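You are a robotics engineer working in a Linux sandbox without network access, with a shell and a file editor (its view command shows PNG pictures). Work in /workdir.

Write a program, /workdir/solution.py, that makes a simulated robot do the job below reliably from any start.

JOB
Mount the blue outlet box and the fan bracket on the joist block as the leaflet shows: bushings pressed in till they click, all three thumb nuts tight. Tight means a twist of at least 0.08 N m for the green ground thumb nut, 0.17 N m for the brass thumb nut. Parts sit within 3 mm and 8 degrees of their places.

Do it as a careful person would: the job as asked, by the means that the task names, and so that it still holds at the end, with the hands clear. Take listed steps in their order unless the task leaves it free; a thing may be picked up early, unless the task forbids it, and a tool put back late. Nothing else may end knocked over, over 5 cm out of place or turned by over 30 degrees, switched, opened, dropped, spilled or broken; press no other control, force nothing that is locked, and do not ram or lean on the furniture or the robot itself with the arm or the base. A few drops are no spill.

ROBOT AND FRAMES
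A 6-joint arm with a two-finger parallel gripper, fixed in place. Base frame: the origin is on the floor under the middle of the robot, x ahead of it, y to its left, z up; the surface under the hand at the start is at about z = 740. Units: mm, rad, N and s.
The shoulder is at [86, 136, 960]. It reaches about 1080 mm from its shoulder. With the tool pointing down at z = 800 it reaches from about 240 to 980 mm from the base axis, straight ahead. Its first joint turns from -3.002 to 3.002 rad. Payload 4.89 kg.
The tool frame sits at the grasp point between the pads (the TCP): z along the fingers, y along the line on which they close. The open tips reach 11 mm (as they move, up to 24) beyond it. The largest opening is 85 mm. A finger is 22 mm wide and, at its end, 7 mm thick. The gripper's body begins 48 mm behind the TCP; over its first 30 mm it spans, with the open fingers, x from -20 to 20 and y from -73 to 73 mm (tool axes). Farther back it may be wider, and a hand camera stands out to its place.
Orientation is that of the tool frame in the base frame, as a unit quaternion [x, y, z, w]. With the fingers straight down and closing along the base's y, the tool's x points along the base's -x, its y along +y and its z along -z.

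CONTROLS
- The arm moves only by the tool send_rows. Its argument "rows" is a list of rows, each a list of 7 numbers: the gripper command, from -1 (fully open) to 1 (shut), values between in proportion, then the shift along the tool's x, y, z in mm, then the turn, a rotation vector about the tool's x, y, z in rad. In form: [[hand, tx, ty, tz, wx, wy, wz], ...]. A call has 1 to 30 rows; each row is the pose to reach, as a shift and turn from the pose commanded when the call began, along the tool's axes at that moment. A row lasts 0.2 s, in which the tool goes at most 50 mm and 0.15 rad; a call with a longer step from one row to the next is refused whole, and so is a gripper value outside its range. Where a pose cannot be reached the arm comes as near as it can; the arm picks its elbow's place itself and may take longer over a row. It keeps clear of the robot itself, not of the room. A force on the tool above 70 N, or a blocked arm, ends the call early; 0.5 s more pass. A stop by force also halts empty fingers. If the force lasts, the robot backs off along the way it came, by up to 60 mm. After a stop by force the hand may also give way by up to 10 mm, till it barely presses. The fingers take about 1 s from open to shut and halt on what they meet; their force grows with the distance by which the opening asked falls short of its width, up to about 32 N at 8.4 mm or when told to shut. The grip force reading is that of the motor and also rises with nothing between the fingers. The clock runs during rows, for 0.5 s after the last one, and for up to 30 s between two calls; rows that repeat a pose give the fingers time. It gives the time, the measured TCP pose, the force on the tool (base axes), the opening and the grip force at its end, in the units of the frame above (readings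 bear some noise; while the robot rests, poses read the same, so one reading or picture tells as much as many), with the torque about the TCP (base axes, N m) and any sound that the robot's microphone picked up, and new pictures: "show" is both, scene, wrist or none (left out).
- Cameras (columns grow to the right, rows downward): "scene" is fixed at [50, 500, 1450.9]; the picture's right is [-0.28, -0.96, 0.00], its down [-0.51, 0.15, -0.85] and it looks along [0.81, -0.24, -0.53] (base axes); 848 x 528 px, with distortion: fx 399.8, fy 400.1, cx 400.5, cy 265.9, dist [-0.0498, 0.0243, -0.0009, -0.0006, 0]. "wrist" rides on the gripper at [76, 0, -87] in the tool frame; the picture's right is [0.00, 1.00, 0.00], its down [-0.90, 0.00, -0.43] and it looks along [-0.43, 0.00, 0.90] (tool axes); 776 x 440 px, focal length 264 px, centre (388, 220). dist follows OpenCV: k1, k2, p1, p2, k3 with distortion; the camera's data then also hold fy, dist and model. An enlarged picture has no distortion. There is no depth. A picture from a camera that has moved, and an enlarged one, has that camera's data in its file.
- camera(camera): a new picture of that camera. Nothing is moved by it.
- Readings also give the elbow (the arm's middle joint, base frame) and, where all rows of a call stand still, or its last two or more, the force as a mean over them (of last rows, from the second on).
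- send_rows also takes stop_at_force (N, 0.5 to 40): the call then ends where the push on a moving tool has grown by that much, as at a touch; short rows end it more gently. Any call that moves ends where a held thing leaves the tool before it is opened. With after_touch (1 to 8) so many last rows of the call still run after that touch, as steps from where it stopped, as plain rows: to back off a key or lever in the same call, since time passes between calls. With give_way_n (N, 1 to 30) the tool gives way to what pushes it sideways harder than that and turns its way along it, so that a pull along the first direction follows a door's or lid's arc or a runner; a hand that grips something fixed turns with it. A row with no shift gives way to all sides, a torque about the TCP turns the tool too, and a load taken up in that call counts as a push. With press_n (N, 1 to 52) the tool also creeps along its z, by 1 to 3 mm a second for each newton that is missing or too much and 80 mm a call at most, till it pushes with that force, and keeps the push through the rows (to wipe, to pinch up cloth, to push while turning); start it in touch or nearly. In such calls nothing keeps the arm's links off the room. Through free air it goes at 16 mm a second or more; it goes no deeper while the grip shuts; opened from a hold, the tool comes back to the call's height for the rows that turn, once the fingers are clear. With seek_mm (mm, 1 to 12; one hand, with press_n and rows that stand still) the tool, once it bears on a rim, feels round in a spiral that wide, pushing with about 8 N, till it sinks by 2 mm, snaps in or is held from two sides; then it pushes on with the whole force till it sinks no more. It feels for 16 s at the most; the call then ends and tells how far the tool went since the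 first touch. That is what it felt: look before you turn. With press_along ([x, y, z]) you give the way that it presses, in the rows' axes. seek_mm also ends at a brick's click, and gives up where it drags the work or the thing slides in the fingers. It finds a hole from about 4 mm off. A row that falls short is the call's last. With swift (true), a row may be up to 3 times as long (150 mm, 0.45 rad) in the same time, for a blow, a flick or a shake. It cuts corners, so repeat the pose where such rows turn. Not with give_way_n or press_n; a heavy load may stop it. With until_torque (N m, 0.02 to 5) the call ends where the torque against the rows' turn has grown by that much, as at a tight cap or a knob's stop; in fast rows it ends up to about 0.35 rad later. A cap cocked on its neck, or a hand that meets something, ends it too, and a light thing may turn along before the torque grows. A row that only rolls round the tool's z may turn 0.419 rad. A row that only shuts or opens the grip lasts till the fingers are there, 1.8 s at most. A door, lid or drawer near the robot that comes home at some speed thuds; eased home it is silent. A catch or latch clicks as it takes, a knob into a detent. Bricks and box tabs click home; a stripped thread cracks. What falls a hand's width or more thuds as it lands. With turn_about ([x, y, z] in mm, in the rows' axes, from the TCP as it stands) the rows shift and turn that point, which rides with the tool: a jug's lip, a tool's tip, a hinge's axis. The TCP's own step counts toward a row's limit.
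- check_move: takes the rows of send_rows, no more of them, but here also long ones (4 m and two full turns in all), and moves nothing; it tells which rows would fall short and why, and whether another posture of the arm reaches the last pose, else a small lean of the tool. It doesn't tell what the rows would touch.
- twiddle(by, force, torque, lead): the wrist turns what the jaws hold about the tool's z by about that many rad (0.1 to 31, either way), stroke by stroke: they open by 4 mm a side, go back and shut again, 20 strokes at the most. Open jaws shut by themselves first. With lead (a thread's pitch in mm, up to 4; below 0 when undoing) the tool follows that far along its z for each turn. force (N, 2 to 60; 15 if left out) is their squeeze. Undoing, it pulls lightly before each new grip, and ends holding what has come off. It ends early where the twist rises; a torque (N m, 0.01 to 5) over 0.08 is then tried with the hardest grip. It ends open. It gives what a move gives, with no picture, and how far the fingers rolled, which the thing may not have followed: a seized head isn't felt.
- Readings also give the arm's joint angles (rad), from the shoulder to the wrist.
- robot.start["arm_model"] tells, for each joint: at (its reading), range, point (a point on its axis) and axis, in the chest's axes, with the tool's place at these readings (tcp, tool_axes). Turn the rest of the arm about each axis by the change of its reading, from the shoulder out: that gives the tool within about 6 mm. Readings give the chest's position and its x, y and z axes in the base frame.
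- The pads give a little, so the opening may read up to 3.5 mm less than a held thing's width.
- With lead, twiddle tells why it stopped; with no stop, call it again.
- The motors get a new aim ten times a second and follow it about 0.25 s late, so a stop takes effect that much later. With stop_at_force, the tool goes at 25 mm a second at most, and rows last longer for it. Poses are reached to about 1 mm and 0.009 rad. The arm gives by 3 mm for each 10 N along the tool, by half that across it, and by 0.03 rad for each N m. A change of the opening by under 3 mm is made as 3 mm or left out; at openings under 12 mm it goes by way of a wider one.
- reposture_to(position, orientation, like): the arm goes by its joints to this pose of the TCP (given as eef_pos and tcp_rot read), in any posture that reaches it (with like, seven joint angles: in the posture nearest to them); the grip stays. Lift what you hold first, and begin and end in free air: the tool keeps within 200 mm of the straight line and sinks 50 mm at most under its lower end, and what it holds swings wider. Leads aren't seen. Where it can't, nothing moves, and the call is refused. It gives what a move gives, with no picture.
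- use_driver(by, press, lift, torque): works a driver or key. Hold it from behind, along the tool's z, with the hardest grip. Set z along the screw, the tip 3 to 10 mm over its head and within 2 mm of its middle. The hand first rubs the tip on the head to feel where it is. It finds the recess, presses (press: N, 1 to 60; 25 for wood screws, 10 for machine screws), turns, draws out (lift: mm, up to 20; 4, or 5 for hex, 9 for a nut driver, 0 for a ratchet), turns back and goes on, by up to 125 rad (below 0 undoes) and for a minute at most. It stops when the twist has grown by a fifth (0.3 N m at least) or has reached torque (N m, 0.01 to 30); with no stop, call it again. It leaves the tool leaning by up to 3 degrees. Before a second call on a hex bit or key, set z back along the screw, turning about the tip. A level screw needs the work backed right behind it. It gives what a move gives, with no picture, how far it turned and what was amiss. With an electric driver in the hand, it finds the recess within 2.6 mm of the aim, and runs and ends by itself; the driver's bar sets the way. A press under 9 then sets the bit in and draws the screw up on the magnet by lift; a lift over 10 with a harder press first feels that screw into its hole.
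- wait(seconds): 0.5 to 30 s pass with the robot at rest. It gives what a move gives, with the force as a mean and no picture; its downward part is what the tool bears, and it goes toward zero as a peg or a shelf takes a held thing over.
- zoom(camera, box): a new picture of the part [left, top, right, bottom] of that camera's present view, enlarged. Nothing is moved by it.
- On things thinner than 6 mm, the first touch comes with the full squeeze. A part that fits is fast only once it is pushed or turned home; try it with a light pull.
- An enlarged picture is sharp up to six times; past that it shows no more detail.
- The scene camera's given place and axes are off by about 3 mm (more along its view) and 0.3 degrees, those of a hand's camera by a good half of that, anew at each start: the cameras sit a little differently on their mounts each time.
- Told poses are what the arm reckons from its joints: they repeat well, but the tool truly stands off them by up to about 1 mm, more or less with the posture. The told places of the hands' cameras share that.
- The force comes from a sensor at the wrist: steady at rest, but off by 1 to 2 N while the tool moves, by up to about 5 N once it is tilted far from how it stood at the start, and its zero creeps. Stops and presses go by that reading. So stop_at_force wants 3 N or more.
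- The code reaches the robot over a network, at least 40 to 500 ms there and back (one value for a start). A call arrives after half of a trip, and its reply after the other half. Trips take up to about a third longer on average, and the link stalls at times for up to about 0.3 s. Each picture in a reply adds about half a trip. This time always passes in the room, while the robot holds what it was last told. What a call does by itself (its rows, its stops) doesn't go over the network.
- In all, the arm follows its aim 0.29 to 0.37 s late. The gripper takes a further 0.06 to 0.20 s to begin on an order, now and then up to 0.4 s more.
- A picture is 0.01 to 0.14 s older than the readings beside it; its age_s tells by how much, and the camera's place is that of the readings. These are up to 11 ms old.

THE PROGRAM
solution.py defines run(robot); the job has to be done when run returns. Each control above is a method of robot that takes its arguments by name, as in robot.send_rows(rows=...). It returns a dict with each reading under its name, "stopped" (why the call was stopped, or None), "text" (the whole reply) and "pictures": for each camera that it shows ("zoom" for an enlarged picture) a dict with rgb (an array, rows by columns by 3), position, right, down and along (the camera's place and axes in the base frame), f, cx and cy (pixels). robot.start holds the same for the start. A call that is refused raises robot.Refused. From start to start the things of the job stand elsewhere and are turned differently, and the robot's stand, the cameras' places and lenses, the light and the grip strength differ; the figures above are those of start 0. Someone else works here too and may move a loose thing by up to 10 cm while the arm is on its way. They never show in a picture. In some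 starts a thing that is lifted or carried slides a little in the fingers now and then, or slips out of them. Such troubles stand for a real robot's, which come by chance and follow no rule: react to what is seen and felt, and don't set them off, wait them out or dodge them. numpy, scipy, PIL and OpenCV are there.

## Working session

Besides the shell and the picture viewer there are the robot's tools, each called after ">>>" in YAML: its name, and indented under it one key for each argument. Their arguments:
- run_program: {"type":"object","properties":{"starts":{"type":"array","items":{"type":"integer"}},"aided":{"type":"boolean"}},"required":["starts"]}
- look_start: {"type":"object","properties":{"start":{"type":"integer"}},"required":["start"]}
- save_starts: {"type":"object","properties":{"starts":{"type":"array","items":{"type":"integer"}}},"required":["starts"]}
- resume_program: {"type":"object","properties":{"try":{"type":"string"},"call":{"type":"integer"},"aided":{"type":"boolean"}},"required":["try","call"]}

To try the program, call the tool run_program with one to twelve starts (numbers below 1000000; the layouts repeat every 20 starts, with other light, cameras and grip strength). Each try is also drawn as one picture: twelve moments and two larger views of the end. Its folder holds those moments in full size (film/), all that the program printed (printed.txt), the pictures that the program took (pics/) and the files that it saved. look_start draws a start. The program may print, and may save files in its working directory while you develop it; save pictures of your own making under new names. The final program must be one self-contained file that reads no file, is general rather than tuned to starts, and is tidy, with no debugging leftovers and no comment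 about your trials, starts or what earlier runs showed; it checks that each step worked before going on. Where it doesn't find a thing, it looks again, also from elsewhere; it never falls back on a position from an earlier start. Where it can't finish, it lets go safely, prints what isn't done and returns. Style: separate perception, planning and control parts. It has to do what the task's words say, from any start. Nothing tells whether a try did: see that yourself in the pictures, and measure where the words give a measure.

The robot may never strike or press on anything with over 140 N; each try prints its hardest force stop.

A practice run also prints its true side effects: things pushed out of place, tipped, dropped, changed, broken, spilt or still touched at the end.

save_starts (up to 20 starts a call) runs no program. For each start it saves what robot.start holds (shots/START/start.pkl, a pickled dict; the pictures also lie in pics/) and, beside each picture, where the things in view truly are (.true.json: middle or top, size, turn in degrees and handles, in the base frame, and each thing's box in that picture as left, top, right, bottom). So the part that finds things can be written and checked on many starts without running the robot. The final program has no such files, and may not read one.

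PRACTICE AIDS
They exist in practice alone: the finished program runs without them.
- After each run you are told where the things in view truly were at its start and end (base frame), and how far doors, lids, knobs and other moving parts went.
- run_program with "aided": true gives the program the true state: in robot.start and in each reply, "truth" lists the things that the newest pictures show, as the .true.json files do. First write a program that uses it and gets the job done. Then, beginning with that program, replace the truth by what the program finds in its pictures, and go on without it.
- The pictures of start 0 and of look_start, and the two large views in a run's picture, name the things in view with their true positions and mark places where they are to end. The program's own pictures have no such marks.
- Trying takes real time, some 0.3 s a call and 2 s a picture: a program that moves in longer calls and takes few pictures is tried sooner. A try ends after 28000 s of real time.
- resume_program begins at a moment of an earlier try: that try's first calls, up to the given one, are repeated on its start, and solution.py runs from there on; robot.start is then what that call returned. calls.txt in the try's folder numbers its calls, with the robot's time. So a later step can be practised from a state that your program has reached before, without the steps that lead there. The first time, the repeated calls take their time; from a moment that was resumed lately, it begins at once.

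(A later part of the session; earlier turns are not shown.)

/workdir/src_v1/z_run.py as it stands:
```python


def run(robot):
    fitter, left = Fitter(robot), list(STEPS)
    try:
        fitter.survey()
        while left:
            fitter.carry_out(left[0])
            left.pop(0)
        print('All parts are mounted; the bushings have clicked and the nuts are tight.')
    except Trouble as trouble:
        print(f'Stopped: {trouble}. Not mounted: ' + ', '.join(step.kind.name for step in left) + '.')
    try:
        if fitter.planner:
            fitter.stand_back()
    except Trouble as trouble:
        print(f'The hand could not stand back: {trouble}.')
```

```bash
cd /workdir && cat src/f_plan.py src/g_arm.py
```

```text
# tool: the hand's pose; opening: the jaws' on the way there; lean: the angle about the tool's y
# between the fingers and the part's axis (0: straight, so it can be mounted as it is held);
# part: of the part's like poses, the one that suits the hand.
Grasp = namedtuple('Grasp', 'tool opening lean part')
# grip: the part's pose in the tool frame.
Load = namedtuple('Load', 'thing grip')

CAMERA_UP_LIMIT, CAMERA_DOWN_LIMIT = 60 * DEG, 36 * DEG
STANDOFF, TALLEST_PART = 40.0, 60.0


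def hand_down(facing):
    """The hand pointing down, its camera looking towards a heading."""
    return turn(facing * Z) @ turn(np.pi * Y)


def cheapest(options, extra_cost):
    """The option of least cost, from (cost, option) pairs and a dear function that adds to it."""
    best, least = None, np.inf
    for cost, option in sorted(options, key=lambda pair: pair[0]):
        if cost >= least:
            break
        cost += extra_cost(option)
        if cost < least:
            best, least = option, cost
    return best


class Planner:
    """Chooses ways, viewpoints, grasps and places that keep the arm clear of everything."""

    def __init__(self, kinematics, bench):
        self.kinematics, self.bench = kinematics, bench

    def arm_gap(self, joints):
        spine = self.kinematics.spine(joints)
        return min(self.bench.gaps(spine, limit=90).min(), self.bench.room_gaps(spine).min()) - 52

    def crowding(self, tools, opening, but=None, wanted=8.0):
        """The cost of coming nearer to things than wanted; infinite for a touch or out of reach."""
        points, margins = hand_points(round(opening))
        nearest = wanted
        for tool in tools:
            world = carry(tool, points)
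            if (self.bench.ground_gaps(world) - margins).min() < 0:
                return np.inf
            kit = (gaps(self.bench.standing(but), world, 30) - margins).min()
            joints = self.kinematics.solve(tool) if kit >= 0 else None
            if joints is None or self.kinematics.spine(joints)[:, 2].min() < self.bench.table + 70:
                return np.inf
            room = (self.bench.room_gaps(world) - margins).min()
            nearest = min(nearest, kit, room, self.arm_gap(joints))
        return wanted - nearest + 3 * max(0, -nearest)

    def turns_freely(self, tool):
        """Whether the hand reaches a pose and can turn a little either way there."""
        joints = self.kinematics.solve(tool)
        return joints is not None and abs(joints[5]) < self.kinematics.range[5, 1] - 0.25

    def way_gap(self, way, opening, load, floor=0.0):
        """The least gap along a way, given as joint angles; floor is a height to keep over."""
        points, least = hand_points(round(opening))[0][::3], np.inf
        if load:
            points = np.vstack([points, carry(load.grip, load.thing.kind.shape.points[::2])])
        for joints in way:
            world = carry(self.kinematics.forward(joints), points)
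            least = min(least, self.bench.gaps(world, load and load.thing).min(),
                        self.bench.room_gaps(world).min(), self.arm_gap(joints) + 10,
                        world[:, 2].min() - floor)
        return least

    def rise(self, start, height):
        """Joint angles from a pose up to a height, drawing in where the arm is stretched."""
        way, place = [self.kinematics.solve(start, leeway=-np.inf)], start
        while way[0] is not None and place[2, 3] < height - 0.1:
            up = min(20, height - place[2, 3]) * Z
            inward = unit(place[:3, 3] * (-1, -1, 0))
            steps = (shift(up + pull * inward) @ place for pull in (0, 8, 20, -15))
            leeway = min(0.06, self.kinematics.leeway(way[-1]) - 0.005)
            solved = ((step, self.kinematics.solve(step, way[-1], leeway)) for step in steps)
            place, joints = next(((p, j) for p, j in solved if j is not None), (None, None))
            if joints is None:
                break
            way.append(joints)
        return way

    def way(self, start, goal, opening, load=None):
        """Poses from start to goal: up, across as low as is safe, and down."""
        best, widest = None, -np.inf
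        for height in max(start[2, 3], goal[2, 3]) + np.array([0, 35, 70, 110, 160, 220, 280]):
            up, down = self.rise(start, height), self.rise(goal, height)[::-1]
            if up[0] is None or down[-1] is None:
                break
            turning = np.abs(down[0] - up[-1]) * (50, 50, 40, 20, 20, 7)
            across = np.linspace(up[-1], down[0], 3 + int(turning.max()))
            ends = min(self.way_gap([end], opening, load) for end in (up[0], down[-1]))
            gap = self.way_gap(across, opening, load, self.bench.table + TALLEST_PART)
            gap += min(0, self.way_gap(up + down, opening, load) - min(ends, 15) + 2)
            if length(start[:3, 3] - goal[:3, 3]) < 25 and gap > ends - 3:
                gap = np.inf
            if gap > widest + 3:
                best, widest = up + list(across[1:-1]) + down, gap
            if gap > 20:
                break
        if best is None:
            raise Trouble('no way leads there')
        return [self.kinematics.forward(joints) for joints in best[1:-1]] + [goal]

    def viewpoint(self, point, distance, opening, facing, slant, pitch, but=None, unlike=()):
        """A hand pose from which the camera sees a point, as nearly as possible as asked.

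        slant is the angle of the line of sight from the plumb line, pitch that of the fingers;
        unlike are views that this one should differ from.
        """
        options = []
        for aside, steeper, lean, farther in product(range(-150, 181, 30), (0, -15, 12, 25),
                                                     (0, 15, -15, 30), (1, 1.25, 1.55, 2)):
            sight, fingers_out = slant + steeper * DEG, pitch + lean * DEG
            if -8 * DEG < sight - fingers_out < 39 * DEG:
                hand = hand_down(facing + aside * DEG)
                eye = point - distance * farther * (hand @ turn(-sight * Y))[:3, 2]
                tool = hand @ turn(-fingers_out * Y)
                tool[:3, 3] = eye - tool[:3, :3] @ CAMERA_MOUNT[:3, 3]
                cost = abs(aside) / 15 + abs(steeper) / 5 + abs(lean) / 5 + 12 * (farther - 1)
                cost += sum(max(0, 22 - angle_between(eye - point, view.eye - point) / DEG)
                            for view in unlike)
                options.append((cost, tool))

        def extra_cost(tool):
            hidden = not self.bench.open_sight(carry(tool, CAMERA_MOUNT[:3, 3]), point, but)
            return self.crowding([tool], opening, wanted=22) + 25 * hidden

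        tool = cheapest(options, extra_cost)
        if tool is None:
            raise OutOfReach('no viewpoint is within reach')
        return tool

    def grasp(self, thing, seats):
        """The best grasp of a part that is to go to one of the seats, unlike those that failed."""
        kind = thing.kind
        options = large_grasps(thing) if kind in LARGE else round_grasps(thing)
        outward = unit(thing.middle * (1, 1, 0))
        options = [(cost + 2 * (1 + grasp.tool[:3, 0] @ outward) + 2 * tilt_of(-grasp.tool)
                    + sum(15 for old in thing.failed_grasps
                          if length((old - grasp.tool)[:3, :3]) < 0.6), grasp)
                   for cost, grasp in options]

        def extra_cost(grasp):
            hold = inverse(grasp.part) @ grasp.tool
            if kind in LARGE and seats and not any(self.turns_freely(seat @ hold) for seat in seats):
                return np.inf
            closed = self.crowding([grasp.tool], kind.width, thing, wanted=0)
            if closed == np.inf:
                return closed
            way = [grasp.tool @ shift(0, 0, -back) for back in (0, STANDOFF / 2, STANDOFF)]
            return closed + self.crowding(way, grasp.opening, thing)

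        grasp = cheapest(options, extra_cost)
        if grasp is None:
            raise OutOfReach(f'the hand cannot get at the {kind.name}')
        return grasp

    def set_down(self, load, near):
        """A hand pose that stands the held part on a free spot, as upright as the hand allows."""
        bench, kind = self.bench, load.thing.kind
        lean = np.arctan2(load.grip[0, 2], -load.grip[2, 2])
        pitch = np.clip(lean, -CAMERA_DOWN_LIMIT, CAMERA_UP_LIMIT)
        spots = carry(bench.frame, [(x, y, TABLE_TOP + 12) for x in range(-230, 130, 20)
                                    for y in range(-420, 460, 20)])
        local = carry(inverse(bench.frame), spots)
        edge = np.abs(np.maximum(np.abs(local[:, 0] - 25) - 120, np.abs(local[:, 1]) - 360))
        space = np.minimum(gaps(bench.standing(load.thing), spots, 130), bench.room_gaps(spots))
        reach = np.hypot(spots[:, 0], spots[:, 1])
        costs = (np.linalg.norm(spots - near, axis=1) / 60 + np.maximum(110 - space, 0) / 6
                 + np.maximum(np.abs(reach - 590) - 130, 0) / 8)
        costs[(edge < kind.shape.radius + 18) | (space < kind.shape.radius + 25)] = np.inf
        options = []
        for index in np.argsort(costs)[:40]:
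            for aside, less in product(range(-150, 181, 30), (0, 6, 15)):
                eased = pitch - np.sign(pitch) * min(abs(pitch), less * DEG)
                tool = hand_down(heading(spots[index]) + aside * DEG) @ turn(eased * Y)
                part = carry(tool @ load.grip, kind.shape.points)
                pads = carry(tool, fingers(round(kind.width)).points)
                tool[:2, 3] = spots[index, :2] - part.mean(0)[:2]
                tool[2, 3] = bench.ground(spots[index]) - min(part[:, 2].min(), pads[:, 2].min()) + 2
                options.append((costs[index] + abs(aside) / 45 + less, tool))
        tool = cheapest(options, lambda tool: self.crowding(
            [tool, shift(25 * Z) @ tool, tool @ shift(0, 0, -STANDOFF)], kind.width + 10,
            load.thing, wanted=15))
        if tool is None:
            raise Trouble(f'no room to set the {kind.name} down')
        return tool

    def seat_turn(self, load, seats, opening, lift):
        """Of the like poses of a part on its seat, the one at which the hand has most room."""
        points, options = hand_points(round(opening))[0], []
        for seat in seats:
            tool = shift(lift * Z) @ seat @ inverse(load.grip)
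            options.append((1 + tool[:3, 0] @ unit(seat[:3, 3] * (1, 1, 0)), (seat, tool)))

        def extra_cost(option):
            tool = option[1]
            if self.kinematics.solve(tool) is None:
                return np.inf
            tight = np.maximum(4 - gaps(self.bench.fixed(), carry(tool, points), 10), 0)
            return ((tight ** 2).sum() / 20
                    + self.crowding([shift(70 * Z) @ tool], opening, load.thing, wanted=0))

        best = cheapest(options, extra_cost)
        if best is None:
            raise Trouble(f'the hand cannot bring the {load.thing.kind.name} to its place')
        return best[0]


def straight_grasp(kind, place):
    """The hand along the part's axis, closing along the part's y."""
    return place @ shift(0, 0, kind.tips + tip_reach(kind.width)) @ turn(np.pi * Y)


def large_grasps(thing):
    """(cost, grasp) pairs: the bracket by its ring, the box by one of its walls."""
    kind = thing.kind
    if kind is FAN_BRACKET:
        holds = [(turn((side + spin) * DEG * Z), 12, abs(spin) / 10)
                 for side in (0, 180) for spin in (0, -30, 30)]
    else:
        holds = [(turn(wall * np.pi / 2 * Z) @ shift(0, 58, 0) @ turn(side * np.pi * Z), 18, 0)
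                 for wall in range(4) for side in (0, 1)]
    return [(cost + abs(lean) / 2 + 5 * bool(lean),
             Grasp(thing.pose @ hold @ shift(0, 0, kind.tips + 5) @ turn(lean * DEG * Y)
                   @ straight_grasp(kind, shift(0, 0, -kind.tips - 5 + abs(lean) / 8)),
                   kind.width + spare, lean * DEG, thing.pose))
            for hold, spare, cost in holds for lean in (0, -12, 12, -24, 24)]


def round_grasps(thing):
    """(cost, grasp) pairs for a turned part, however it lies."""
    kind, options = thing.kind, []
    middle = kind.shape.middle
    flipped = thing.pose @ shift(middle) @ turn(np.pi * X) @ shift(-middle)
    floor = carry(thing.pose, kind.shape.points)[:, 2].min()
    for place in (thing.pose, flipped)[:1 + kind.flips]:
        tilt = tilt_of(place)
        level = heading(place[2, :2])
        if np.sin(tilt) < 0.2:
            spins = np.arange(0, 360, 15)
        else:
            spins = np.add.outer((0, 180), (0, -12, 12, -25, 25) if tilt < 1 else (0,)).ravel()
        for spin, lean in product(spins, np.arange(-180, 181, 6)):
            part = place @ turn((level + spin * DEG) * Z)
            turned = part @ turn((np.pi + lean * DEG) * Y)
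            if not (turned[2, 2] < -np.cos(CAMERA_UP_LIMIT)
                    and turned[2, 0] > -np.sin(CAMERA_DOWN_LIMIT)):
                continue
            hold = straight_grasp(kind, part) if lean == 0 else leaning_grasp(kind, part, lean, floor)
            if hold is None:
                continue
            left = max(0, lean * DEG - CAMERA_UP_LIMIT, -lean * DEG - CAMERA_DOWN_LIMIT)
            cost = (12 + abs(lean) / 30 + 25 * left) * bool(lean) + 6 * abs(turned[2, 1])
            for spare, tight in ((12, 0), (6, 3)):
                options.append((cost + tight, Grasp(hold, kind.width + spare, lean * DEG, part)))
    return options


def leaning_grasp(kind, part, lean, floor):
    """The hand at an angle to the part's axis, with as much of the part as can be on the pads."""
    tool = part @ turn((np.pi + lean * DEG) * Y)
    tip = tip_reach(kind.width)
    spots = np.array([(x, 0, tip - depth) for x in np.arange(-8, 9, 1.0)
                      for depth in np.arange(0, 16, 1.0)])
    positions = carry(part, np.mean(kind.band) * Z) - spots @ tool[:3, :3].T
    corners = positions[:, None] + np.array([(x, 0, tip) for x in (-11, 11)]) @ tool[:3, :3].T
    underside = ((corners - part[:3, 3]) @ part[:3, 2]).min(1)
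    along = np.linspace(-0.5, 0.5, 15)[:, None] * np.ptp(kind.band) * (part[:3, 2] @ tool[:3, :3])
    line = spots[:, None] + along
    inset = np.minimum(PAD_HALF_WIDTH - np.abs(line[..., 0]), tip - line[..., 2])
    bearing = np.clip(inset, 0, 2.5).mean(1) / 2.5 * np.ptp(kind.band)
    merit = np.minimum(bearing, 12) + np.minimum(underside - 1, 0) * (abs(lean) <= 66)
    merit[(corners[..., 2].min(1) < floor + 1.5) | (bearing < min(3, np.ptp(kind.band) / 2))] = -99
    best = np.argmax(merit - 0.02 * np.abs(spots[:, 0]))
    return pose(tool[:3, :3], positions[best]) if merit[best] > -99 else None


# ======================================================================================
# Control
# ======================================================================================

class Arm:
    """Moves the arm to poses of the base frame and takes pictures with its camera."""

    def __init__(self, robot):
        self.robot, self.reply = robot, robot.start
        self.aim = self.pose
        self.asked = min(self.opening, FULL_OPENING)
        self.mount = CAMERA_MOUNT
        self.lens = robot.start['pictures']['wrist']
        self.sounds = ''

    @property
    def pose(self):
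        return pose(Rotation.from_quat(self.reply['tcp_rot']).as_matrix(), self.reply['eef_pos'])

    @property
    def opening(self):
        return self.reply['opening']

    @property
    def force(self):
        return np.array(self.reply['force'])

    def call(self, control, **arguments):
        try:
            self.reply = getattr(self.robot, control)(**arguments)
        except self.robot.Refused as refusal:
            raise Trouble(f'the robot refused a move: {refusal}') from None
        self.sounds += self.reply['text'].partition('heard:')[2]

    def follow(self, poses, **options):
        """Runs through poses, a row each; False if a force or an obstacle ended that early."""
        grip = float(np.clip(1 - 2 * self.asked / FULL_OPENING, -1, 1))
        for first in range(0, len(poses), 30):
            part, start = poses[first:first + 30], self.aim
            rows = [[grip, *untwist(inverse(start) @ place).tolist()] for place in part]
            self.call('send_rows', rows=rows, **options)
            self.aim = part[-1]
            if self.reply['stopped']:
                self.aim = self.stopping_place([start] + part)
                return False
        return True

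    def stopping_place(self, poses):
        """The pose that stays commanded after a stop: on the way, as far as the tool got."""
        here = self.pose
        way = [blend(a, b, share) for a, b in zip(poses, poses[1:])
               for share in np.linspace(0, 1, 2 + int(5 * length(b[:3, 3] - a[:3, 3])))]
        nearest = min(way, key=lambda place: length(place[:3, 3] - here[:3, 3])
                      + 100 * length(place[:3, :3] - here[:3, :3]))
        return nearest if length(nearest[:3, 3] - here[:3, 3]) < 3 else here

    def run_along(self, way, pace=40):
        """Follows a dense list of poses, starting and ending gently."""
        way = [self.aim] + list(way)
        steps = [untwist(inverse(a) @ b) for a, b in zip(way, way[1:])]
        marks = np.cumsum([0] + [max(length(s[:3]) / pace, length(s[3:]) / 0.13, 1e-6)
                                 for s in steps])
        count = int(np.ceil(marks[-1])) + 2
        paces = np.minimum(np.minimum(np.arange(count), np.arange(count)[::-1]) + 1, 3) / 3
        places = np.interp(np.cumsum(paces) / paces.sum() * marks[-1], marks, range(len(way)))
        index = np.minimum(places.astype(int), len(way) - 2)
        rows = [blend(way[i], way[i + 1], place - i) for i, place in zip(index, places)]
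        if not self.follow(rows + rows[-1:]):
            raise Trouble('the move was cut short: ' + str(self.reply['stopped']))
        miss = untwist(inverse(self.aim) @ self.pose)
        if length(miss[:3]) > 2 or length(miss[3:]) > 0.012:
            goal, self.aim = self.aim, self.pose
            if length(miss[:3]) > 12 or length(miss[3:]) > 0.1 or not self.follow([goal] * 2):
                raise Trouble('the arm did not get where it was sent')

    def move(self, goal, pace=30):
        self.run_along([goal], pace)

    def feel(self, offset, force=4.0, pace=2.0):
        """Shifts slowly in a straight line; False if it met something on the way."""
        count = max(1, int(np.ceil(length(offset) / pace)))
        return self.follow([shift(offset * (i + 1) / count) @ self.aim for i in range(count)],
                           stop_at_force=force)

    def settle(self, position, tolerance=0.35):
        """Corrects the aim until the TCP reads as near to a position as the arm can get it."""
        for tries in range(6):
            miss = position - self.pose[:3, 3]
            if length(miss * (1, 1, 0.6)) < tolerance + 0.08 * tries:
                break
            self.follow([shift(0.7 * miss) @ self.aim] * 2)

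    def grip(self, opening):
        self.asked = float(np.clip(opening, 0, FULL_OPENING))
        self.follow([self.aim] * 3)

    def twiddle(self, **how):
        self.call('twiddle', **how)
        roll = untwist(inverse(self.aim) @ self.pose)[5]
        self.aim = pose((self.aim @ turn(roll * Z))[:3, :3], self.pose[:3, 3])
        self.asked = self.opening

    def view(self, picture):
        return View(picture, self.reply['eef_pos'], self.mount, self.opening)

    def wide_view(self):
        return self.view(self.robot.camera(camera='wrist')['pictures']['wrist'])

    def close_view(self, points, margin):
        """An enlarged picture that holds the points and so many mm around them."""
        local = carry(inverse(self.pose @ self.mount), np.atleast_2d(points))
        local[:, 2] = np.maximum(local[:, 2], 20)
        size = np.array(self.lens['rgb'].shape[1::-1])
        pixels = (self.lens['cx'], self.lens['cy']) + self.lens['f'] * local[:, :2] / local[:, 2:]
        around = self.lens['f'] * margin / local[:, 2:] * (1 + (local[:, :2] / local[:, 2:]) ** 2)
        low, high = (np.clip(edge, 0, size) for edge in ((pixels - around).min(0),
                                                         (pixels + around).max(0)))
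        half = size / 2 * np.clip(((high - low) / size).max(), 1 / 6, 1)
        middle = np.clip((low + high) / 2, half, size - half)
        box = np.r_[middle - half, middle + half].round().astype(int).tolist()
        return self.view(self.robot.zoom(camera='wrist', box=box)['pictures']['zoom'])
```

```bash
cd /workdir && cat src/i_job.py src/z_run.py
```

```text
# ======================================================================================
# The job
# ======================================================================================

TABLE_GUESS = 740.0

# seat: the part's pose in the block's frame; entry: how far above that it meets its stud or hole;
# release: how far above it the fingers let go.
Step = namedtuple('Step', 'kind seat entry release')


def on_studs(kind, height, release):
    return [Step(kind, shift(*at, height), STUD_TOP - height, release) for at in STUDS]


STEPS = ([Step(OUTLET_BOX, np.eye(4), STUD_TOP, 0),
          Step(GREEN_NUT, shift(0, 0, BOSS_TOP), GROUND_STUD_TOP - BOSS_TOP, 0)]
         + [Step(CABLE_BUSHING, shift(*at, BOX_FLOOR - 6), 6, 0) for at in CABLE_HOLES]
         + on_studs(STEEL_SPACER, 3, 13) + on_studs(RUBBER_ISOLATOR, 39, 0)
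         + [Step(FAN_BRACKET, shift(0, 0, 48) @ turn(-45 * DEG * Z), STUD_TOP - 48, 0)]
         + on_studs(WIDE_WASHER, 51, 3.5) + on_studs(BRASS_NUT, 53, 0))

# pitch and torque (N m) to tighten it with; start: how far above its seat the nut meets the thread;
# tips: how far above the seat the fingertips stay while they turn it.
Thread = namedtuple('Thread', 'pitch torque start tips')
THREADS = {GREEN_NUT.name: Thread(0.8, 0.125, 4.3, 4.0), BRASS_NUT.name: Thread(1.0, 0.23, 7.0, 7.3)}

# A part that has been brought to its place, its pose once it is home, and the hand's rotation.
Placed = namedtuple('Placed', 'thing seat hand')
HARDEST_PRESS, ATTEMPTS = 52.0, 9


class Fitter:
    """Looks, plans and moves, step by step."""

    def __init__(self, robot):
        self.arm = Arm(robot)
        self.kinematics = Kinematics(robot.start)
        self.bench = self.planner = self.load = self.placed = None
        self.wide_views = []

    # ---- moving and looking

    def go(self, goal, pace=40):
        way = self.planner.way(self.arm.aim, goal, self.arm.opening, self.load)
        self.arm.run_along(way, pace)

    def picture(self, points, margin, but=None):
        view = self.arm.close_view(points, margin)
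        view.screens = self.bench.standing(but)
        return view

    def look_at(self, point, distance, margin, aside, slant, pitch, but=None, unlike=()):
        """A picture of a point; the angles are in degrees, aside counting from straight out."""
        self.go(self.planner.viewpoint(point, distance, self.arm.opening, heading(point) + aside * DEG,
                                       slant * DEG, pitch * DEG, but, unlike))
        return self.picture(point, margin, but)

    def look_twice(self, point, size, but=None):
        """Pictures from two sides of something of a size (its radius) at the block."""
        views = []
        for aside in (-40, 40):
            views.append(self.look_at(point, 160 + size, size + 12, aside, 28, 14, but, views))
        return views

    # ---- getting to know the bench

    def suppose_block(self, block):
        """Sets up a bench around a block, with everything taken to be high until it is seen."""
        self.bench = Bench(block)
        self.planner = Planner(self.kinematics, self.bench)

    def find_block(self):
        views = []
        for aside in np.array([0, -45, 45, -90, 90, 0]) * DEG:
            views.append(self.arm.wide_view())
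            for frame in board_guesses(views, TABLE_GUESS, 2):
                self.suppose_block(frame)
                with suppress(OutOfReach):
                    view = self.look_at(frame[:3, 3], 440, 130, 0, 20, 0)
                    view.screens = []
                    guesses = [frame @ turn(angle * DEG * Z) for angle in (-6, 0, 6)]
                    block, support, _ = search([view], BLOCK, guesses, 30, keep=2)[0]
                    if support > 0.5 and tilt_of(block) < 3 * DEG:
                        return self.suppose_block(levelled(block))
            self.go(turn(aside * Z) @ shift(480, 0, TABLE_GUESS + 400) @ hand_down(0))
        raise Trouble('the joist block is nowhere to be seen')

    def scan(self, rows=(-150, 30, 210), columns=(-330, 20, 370), aside=0.0):
        """Wide and enlarged pictures from above a grid of bench points."""
        wide, close = [], []
        facing = heading(self.bench.frame[:3, 0]) + aside
        self.arm.grip(FULL_OPENING)
        for number, x in enumerate(rows):
            for y in columns[::-1 if number % 2 else 1]:
                point = carry(self.bench.frame, (x, y, TABLE_TOP))
                with suppress(OutOfReach):
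                    self.go(self.planner.viewpoint(point, 480, FULL_OPENING, facing, 18 * DEG, 8 * DEG))
                    wide.append(self.arm.wide_view())
                    close.append(self.arm.close_view(point, 120))
        return wide, close

    def calibrate_camera(self):
        """Finds the camera's true place on the hand and the block's exact pose."""
        block, views = self.bench.block, []
        for aside, slant, pitch in ((0, 40, 20), (60, 25, 0), (125, 25, 0), (0, 0, -20),
                                    (-60, 45, 20), (-125, 25, 0), (-30, 20, 0)):
            views.append(self.look_at(carry(block, 10 * Z), 250, 100, aside, slant, pitch))
            views[-1].screens = []
        self.arm.mount, block = calibrate(views, BLOCK, block)
        if np.median([support_of(view, BLOCK, block) for view in views]) < 0.5:
            raise Trouble('the joist block cannot be measured')
        self.suppose_block(block)

    def survey(self):
        self.find_block()
        wide, close = self.scan()
        self.bench.set_heights(obstacle_heights(wide, self.bench))
        self.calibrate_camera()
        for view in wide + close:
            view.pose = view.tool @ self.arm.mount
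        self.wide_views = wide
        self.bench.grey = board_grey(wide, self.bench)
        self.bench.set_heights(obstacle_heights(wide, self.bench))
        self.take_stock(wide, close)

    def follow_block(self):
        """Measures the block and the box on it anew: both can be pushed about."""
        bench, flat = self.bench, (4, 4, 0.01, 1e-4, 1e-4, 0.05)
        for _ in range(3):
            views = self.look_twice(carry(bench.block, 10 * Z), 95)
            for view in views:
                view.screens = [thing.body for thing in bench.mounted]
            block, support, _ = refit(views, BLOCK, bench.block, flat)
            if support > 0.45:
                bench.move_block(block)
                for box in bench.mounted[:1]:
                    for view in views:
                        del view.screens[0]
                    box.pose = refit(views, BOX, box.pose).pose
                return
            view = self.look_at(bench.block[:3, 3], 440, 200, 0, 20, 0)
            view.screens = []
            guesses = [bench.block @ turn(angle * DEG * Z) for angle in range(-40, 41, 8)]
            block, support, _ = search([view], BLOCK, guesses, 110)[0]
            if support > 0.3:
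                bench.move_block(shift((bench.block - block)[2, 3] * Z) @ levelled(block))
        raise NotFound('the joist block is not where it was')

    def misses(self, kind):
        """Whether a part of a kind is still needed but not known."""
        known = [thing.kind for thing in self.bench.loose + self.bench.mounted]
        return known.count(kind) < sum(step.kind is kind for step in STEPS)

    def adopt(self, suspects):
        """Takes a closer look at what may be parts of one kind, until enough of them are known."""
        for thing in suspects:
            if self.bench.may_hold(thing.kind, thing.middle):
                self.bench.loose.append(thing)
                if not self.inspect(thing):
                    self.bench.forget(thing)
            if not self.misses(thing.kind):
                return

    def take_stock(self, wide, close):
        """Adds the needed parts that the views show."""
        bench = self.bench
        for kind in filter(self.misses, LARGE + SMALL):
            self.adopt(candidates(wide if kind in LARGE else close, kind, bench))
            bench.set_heights(np.minimum(bench.heights, obstacle_heights(self.wide_views, bench)))

    def inspect(self, thing):
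        """Measures a loose part from two sides; False if it is not where it was thought to be."""
        kind, size = thing.kind, thing.kind.shape.radius
        for sides, slant in (((-30, 30), 30), ((-75, 75), 22), ((0, 120), 36)):
            views, guesses = [], []
            for aside in sides:
                try:
                    views.append(self.look_at(thing.middle, 160 + size, size + 22, aside, slant, 14,
                                              thing, views))
                except OutOfReach:
                    return False
                seen = recognise(views[-1], kind, thing.middle, self.bench, 16)
                guesses.append(seen)
                if seen.sureness > 0.5:
                    thing.pose = seen.pose
            seen = triangulate(views, kind, [guess.pose for guess in guesses], self.bench)
            if seen.sureness > 0.42:
                thing.pose, thing.sureness = seen.pose, seen.sureness
                return self.bench.may_hold(kind, thing.middle, thing)
            if max(guess.sureness for guess in guesses + [seen]) < 0.3:
                break
        return False

    def look_for(self, thing):
        """Forgets a part that is not where it was, and looks for it around that place."""
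        bench, kind = self.bench, thing.kind
        bench.forget(thing)
        x, y, _ = carry(inverse(bench.frame), thing.middle)
        for aside in np.array([0, 80, -50]) * DEG:
            if self.misses(kind):
                self.take_stock(*self.scan([x], [y], aside))
            if self.misses(kind) and kind in SMALL and np.hypot(x, y) < 150 and not aside:
                self.adopt(strays(self.look_twice(bench.block[:3, 3], 95), kind, bench))

    def locate(self, kind):
        """A loose part of a kind, freshly measured. Sweeps the bench anew if none is known."""
        sweeps = [dict(rows=(-220, -60, 120), columns=(-450, -150, 150, 450), aside=aside * DEG)
                  for aside in (0, 50, -50)]
        for _ in range(10):
            known = [thing for thing in self.bench.loose if thing.kind is kind]
            if known:
                if self.inspect(known[-1]):
                    return known[-1]
                self.look_for(known[-1])
            elif sweeps:
                self.take_stock(*self.scan(**sweeps.pop()))
        raise NotFound(f'the {kind.name} is nowhere to be seen')

    # ---- taking a part

    def pick(self, thing, seats):
        """Grips a part and lifts it a little."""
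        arm, kind = self.arm, thing.kind
        grasp = self.planner.grasp(thing, seats)
        thing.failed_grasps.append(grasp.tool)
        arm.grip(grasp.opening)
        ready = grasp.tool @ shift(0, 0, -STANDOFF)
        self.go(ready)
        view = self.picture(thing.middle, kind.shape.radius + 6, thing)
        if support_of(view, kind.shape, thing.pose) < 0.3:
            raise Trouble(f'the {kind.name} has moved')
        arm.settle(ready[:3, 3], 0.5)
        arm.feel(STANDOFF * grasp.tool[:3, 2], 5)
        if length(arm.pose[:3, 3] - grasp.tool[:3, 3]) > 2.5:
            arm.move(ready)
            raise Trouble(f'the fingers met something at the {kind.name}')
        arm.grip(kind.width - (5 if kind is RUBBER_ISOLATOR else 9))
        thing.pose = grasp.part
        grip = inverse(arm.pose) @ grasp.part
        grip[1, 3] = (inverse(grasp.tool) @ grasp.part)[1, 3]
        self.load = Load(thing, grip)
        arm.move(shift(25 * Z) @ arm.aim, 10)
        self.measure_load()
        thing.failed_grasps.clear()

    def jaws_hold(self):
        """Whether something keeps the jaws from closing as far as they are told to."""
        return self.arm.reply['finger_force'] > 3 and self.arm.opening > self.arm.asked + 1

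    def measure_load(self, also=np.empty((0, 3))):
        """Finds how the part lies in the fingers, from a picture that also holds other points."""
        thing, grip = self.load
        points = carry(self.arm.pose @ grip, thing.kind.shape.points[::5])
        view = self.picture(np.vstack([points, also]), 7, thing)
        fit = held_part(view, thing.kind, grip)
        if fit.support < (0.4 if thing.kind in LARGE else 0.0 if self.jaws_hold() else 0.6):
            raise Trouble(f'the {thing.kind.name} is not in the fingers')
        if fit.support > 0.3:
            self.load = Load(thing, fit.pose)
        view.screens.append(Body(thing.kind.shape, view.tool @ self.load.grip))
        return view

    def let_go(self, spare):
        """Opens a little and draws the hand back."""
        arm, thing = self.arm, self.load.thing
        thing.pose, self.load = arm.pose @ self.load.grip, None
        arm.grip(max(thing.kind.width + spare, arm.opening))
        arm.move(arm.aim @ shift(0, 0, -STANDOFF), 12)

    def set_down(self):
        """Stands the held part on a free spot."""
        goal = self.planner.set_down(self.load, self.load.thing.middle)
        self.go(shift(20 * Z) @ goal, 25)
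        self.arm.feel(-24 * Z, 3, 1.0)
        self.let_go(12)

    def held_straight(self):
        """Whether the part can be mounted as it is held."""
        kind, grip = self.load.thing.kind, self.load.grip
        lean, aside = tilt_of(-grip), abs(grip[0, 3])
        if kind.name in THREADS:
            return lean < 4 * DEG and aside < 2
        return kind in LARGE or lean < 10 * DEG

    def make_room(self, thing):
        """Sets aside the loose part that lies nearest to one that the hand cannot get at."""
        others = {gaps([other.body], thing.middle[None], 200)[0]: other
                  for other in self.bench.loose if other is not thing}
        if not others or min(others) > 90 or not self.inspect(others[min(others)]):
            raise Trouble(f'the hand cannot get at the {thing.kind.name}')
        self.pick(others[min(others)], [])
        self.set_down()

    def fetch(self, step):
        """Takes the part for a step; one that lies or leans is stood up first."""
        kind = step.kind
        for _ in range(5):
            if not self.load:
                thing = self.locate(kind)
                try:
                    self.pick(thing, self.seats_of(step))
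                except OutOfReach:
                    self.make_room(thing)
                    continue
            if self.load.thing.kind is kind and self.held_straight():
                return
            self.set_down()
        raise Trouble(f'the {kind.name} does not stay upright')

    # ---- mounting it

    def host_of(self, step):
        """The body whose stud or hole takes a part."""
        inside = step.kind in (GREEN_NUT, CABLE_BUSHING)
        return self.bench.mounted[0].body if inside else Body(BLOCK, self.bench.block)

    def seats_of(self, step):
        """The like poses that a part may have when it is mounted."""
        turns = 2 if step.kind is OUTLET_BOX else 1 if step.kind is FAN_BRACKET else 24
        seat = self.host_of(step).pose @ step.seat
        return [seat @ turn(2 * np.pi * n / turns * Z) for n in range(turns)]

    def offer(self, step):
        """Holds the part just over its stud or hole."""
        kind, host = step.kind, self.host_of(step)
        seat = self.planner.seat_turn(self.load, self.seats_of(step), kind.width + 6, step.release)
        hand = seat @ inverse(self.load.grip)
        self.placed = Placed(self.load.thing, seat, hand[:3, :3])
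        self.go(shift((step.entry + 30) * Z) @ hand, 25)
        view = self.measure_load(carry(seat, [(x, y, step.entry) for x in (-8, 8) for y in (-8, 8)]))
        if not self.held_straight():
            raise Trouble(f'the {kind.name} has turned in the fingers')
        view.screens = [body for body in view.screens if body.shape is not host.shape]
        drift = drift_of(view, host)
        if drift is None:
            raise Trouble(f'the place for the {kind.name} has moved')
        seat = shift(drift) @ seat
        self.placed = self.placed._replace(seat=seat)
        goal = shift((step.entry + 6) * Z) @ seat @ inverse(self.load.grip)
        self.arm.move(goal, 12)
        self.arm.settle(goal[:3, 3])

    def height_over_seat(self):
        return (self.arm.pose @ self.load.grip)[2, 3] - self.placed.seat[2, 3]

    def lower(self, step):
        """Lowers the part by feel; where it catches, tries again a little to the side.

        A nut that stops at one height all round is on its thread, and must not be lifted again.
        """
        arm, start, heights = self.arm, self.arm.aim, []
        thread = THREADS.get(step.kind.name)
        enough = thread.start + 1.2 if thread else step.release + 2.5
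        for aside in [0 * X, *circle(1.1)[::3], *circle(2.0)[::2], 0 * X]:
            if heights:
                arm.move(shift(aside - 3 * Z) @ start, 8)
            arm.feel((step.release - self.height_over_seat() - 2 * (step.release == 0)) * Z, 6, 1.5)
            heights.append(self.height_over_seat())
            if heights[-1] < enough:
                return
        if not thread or max(heights) > step.entry + 4:
            arm.move(start, 8)
            raise Trouble(f'the {step.kind.name} does not go onto its place')

    def place(self, step):
        """Puts the held part on its stud or into its hole; a nut is given its first turns."""
        self.offer(step)
        self.arm.sounds = ''
        self.lower(step)
        thread = THREADS.get(step.kind.name)
        if thread:
            self.arm.twiddle(by=12, force=15, torque=thread.torque, lead=thread.pitch)
        self.let_go(6)

    def reach_over(self, height, opening):
        """Brings the fingertips to a height over the seat, the last stretch straight down."""
        _, seat, hand = self.placed
        goal = pose(hand, carry(seat, (height + tip_reach(opening)) * Z))
        self.arm.grip(opening)
        self.go(shift(25 * Z) @ goal, 25)
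        self.arm.settle(goal[:3, 3] + 25 * Z, 0.5)
        if not self.arm.feel(-25 * Z, 6):
            raise Trouble('the fingers met something on their way down')

    def tighten(self, step):
        """Runs a nut down its stud until it holds the torque."""
        arm, thread, opening = self.arm, THREADS[step.kind.name], step.kind.width + 10
        self.reach_over(thread.tips + 1, opening)
        position = carry(self.placed.seat, (thread.tips + tip_reach(step.kind.width)) * Z)
        for _ in range(5):
            arm.grip(opening)
            arm.settle(position, 0.5)
            arm.twiddle(by=15, force=15, torque=thread.torque, lead=thread.pitch / 4)
            outcome = str(arm.reply['stopped'])
            if 'torque asked' in outcome or 'nothing' in outcome:
                break
        arm.grip(opening)
        arm.move(shift(STANDOFF * Z) @ arm.aim, 12)
        if 'torque asked' not in outcome:
            raise Trouble(f'the {step.kind.name} is not tight')

    def press_home(self):
        """Presses on a bushing's flange with the fingertips until it clicks."""
        arm = self.arm
        self.reach_over(24, 13)
        above, idle = arm.aim, arm.force[2]
        arm.feel(-8 * Z, 4, 1.0)
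        for _ in range(12):
            missing = HARDEST_PRESS - (arm.force[2] - idle)
            if 'snap' in arm.sounds or missing < 2:
                break
            arm.follow([shift(-min(4, missing / 3) * Z) @ arm.aim] * 4)
        arm.move(shift(30 * Z) @ above, 8)
        if 'snap' not in arm.sounds:
            raise Trouble('the bushing has not clicked')

    def check_placed(self, step):
        """Looks at the place; gives the placed part's pose there relative to its seat, or None."""
        (thing, seat, _), shape = self.placed, step.kind.shape
        views = self.look_twice(carry(seat, shape.middle), shape.radius, thing)
        fit = max((refit(views, shape, shift(lift * Z) @ seat)
                   for lift in np.arange(0, min(step.entry, 12), 3)), key=lambda fit: fit.merit)
        miss = inverse(seat) @ fit.pose
        if fit.support < 0.35 or length(miss[:2, 3]) > 5:
            return None
        thing.pose = fit.pose
        return miss

    def secure(self, step):
        """Makes the placed part fast and checks that it sits."""
        kind, thing = step.kind, self.placed.thing
        if kind.name in THREADS:
            self.tighten(step)
        elif kind is CABLE_BUSHING:
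            self.press_home()
        miss = self.check_placed(step)
        if miss is None or length(miss[:3, 3]) > 2.8 or tilt_of(miss) > 6 * DEG:
            raise Trouble(f'the {kind.name} does not sit right')
        self.bench.loose.remove(thing)
        self.bench.mounted.append(thing)
        self.placed = None

    # ---- the whole of it

    def rise_to(self, height, pace):
        way = self.planner.rise(self.arm.aim, height)
        poses = [self.kinematics.forward(joints) for joints in way[1:]]
        self.arm.run_along(poses or [self.arm.aim], pace)

    def get_clear(self):
        """Lifts the hand after a mishap and notes where a lost part may have fallen."""
        arm = self.arm
        arm.aim = arm.pose
        if self.load and not self.jaws_hold():
            thing = self.load.thing
            thing.pose, self.load = arm.pose @ self.load.grip, None
            thing.pose[2, 3] = self.bench.ground(thing.middle)
            arm.grip(thing.kind.width + 6)
        self.rise_to(arm.aim[2, 3] + 40, 12)

    def recover(self, step, keep_part):
        """Sorts things out after a mishap: a part is left in its place only if it lies well there."""
        self.get_clear()
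        if self.load and not keep_part:
            self.set_down()
        elif self.placed and not self.load:
            miss = self.check_placed(step)
            if miss is None and self.inspect(self.placed.thing):
                miss = inverse(self.placed.seat) @ self.placed.thing.pose
            if miss is not None:
                fastens = step.kind.name in THREADS or step.kind is CABLE_BUSHING
                highest = step.entry + 2 if fastens else 2.8
                if length(miss[:3, 3]) < highest and tilt_of(miss) < 6 * DEG * (1 + fastens):
                    return
        self.placed = None

    def get_ready(self):
        """Surveys the bench, starting anew after a mishap."""
        for _ in range(3):
            try:
                return self.survey()
            except Trouble as trouble:
                print(f'Looking again: {trouble}.')
                self.get_clear()
        raise Trouble('the bench could not be surveyed')

    def carry_out(self, step):
        """Does one step, trying again after mishaps."""
        for attempt in range(ATTEMPTS):
            try:
                if attempt:
                    self.recover(step, keep_part=attempt % 3)
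                if not self.placed:
                    if not self.load:
                        self.follow_block()
                    self.fetch(step)
                    self.place(step)
                return self.secure(step)
            except NotFound:
                raise
            except Trouble as trouble:
                print(f'Trying again: {trouble}.')
        raise Trouble(f'the {step.kind.name} could not be mounted')

    def stand_back(self):
        """Puts down whatever is held and leaves the hand high over the bench."""
        self.get_clear()
        if self.load:
            self.set_down()
        self.rise_to(self.bench.table + 300, 40)


def run(robot):
    fitter, left = Fitter(robot), list(STEPS)
    try:
        fitter.get_ready()
        while left:
            fitter.carry_out(left[0])
            left.pop(0)
        print('All parts are mounted; the bushings have clicked and the nuts are tight.')
    except Trouble as trouble:
        print(f'Stopped: {trouble}. Not mounted: ' + ', '.join(step.kind.name for step in left) + '.')
    try:
        if fitter.planner:
            fitter.stand_back()
    except Trouble as trouble:
        print(f'The hand could not stand back: {trouble}.')
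```

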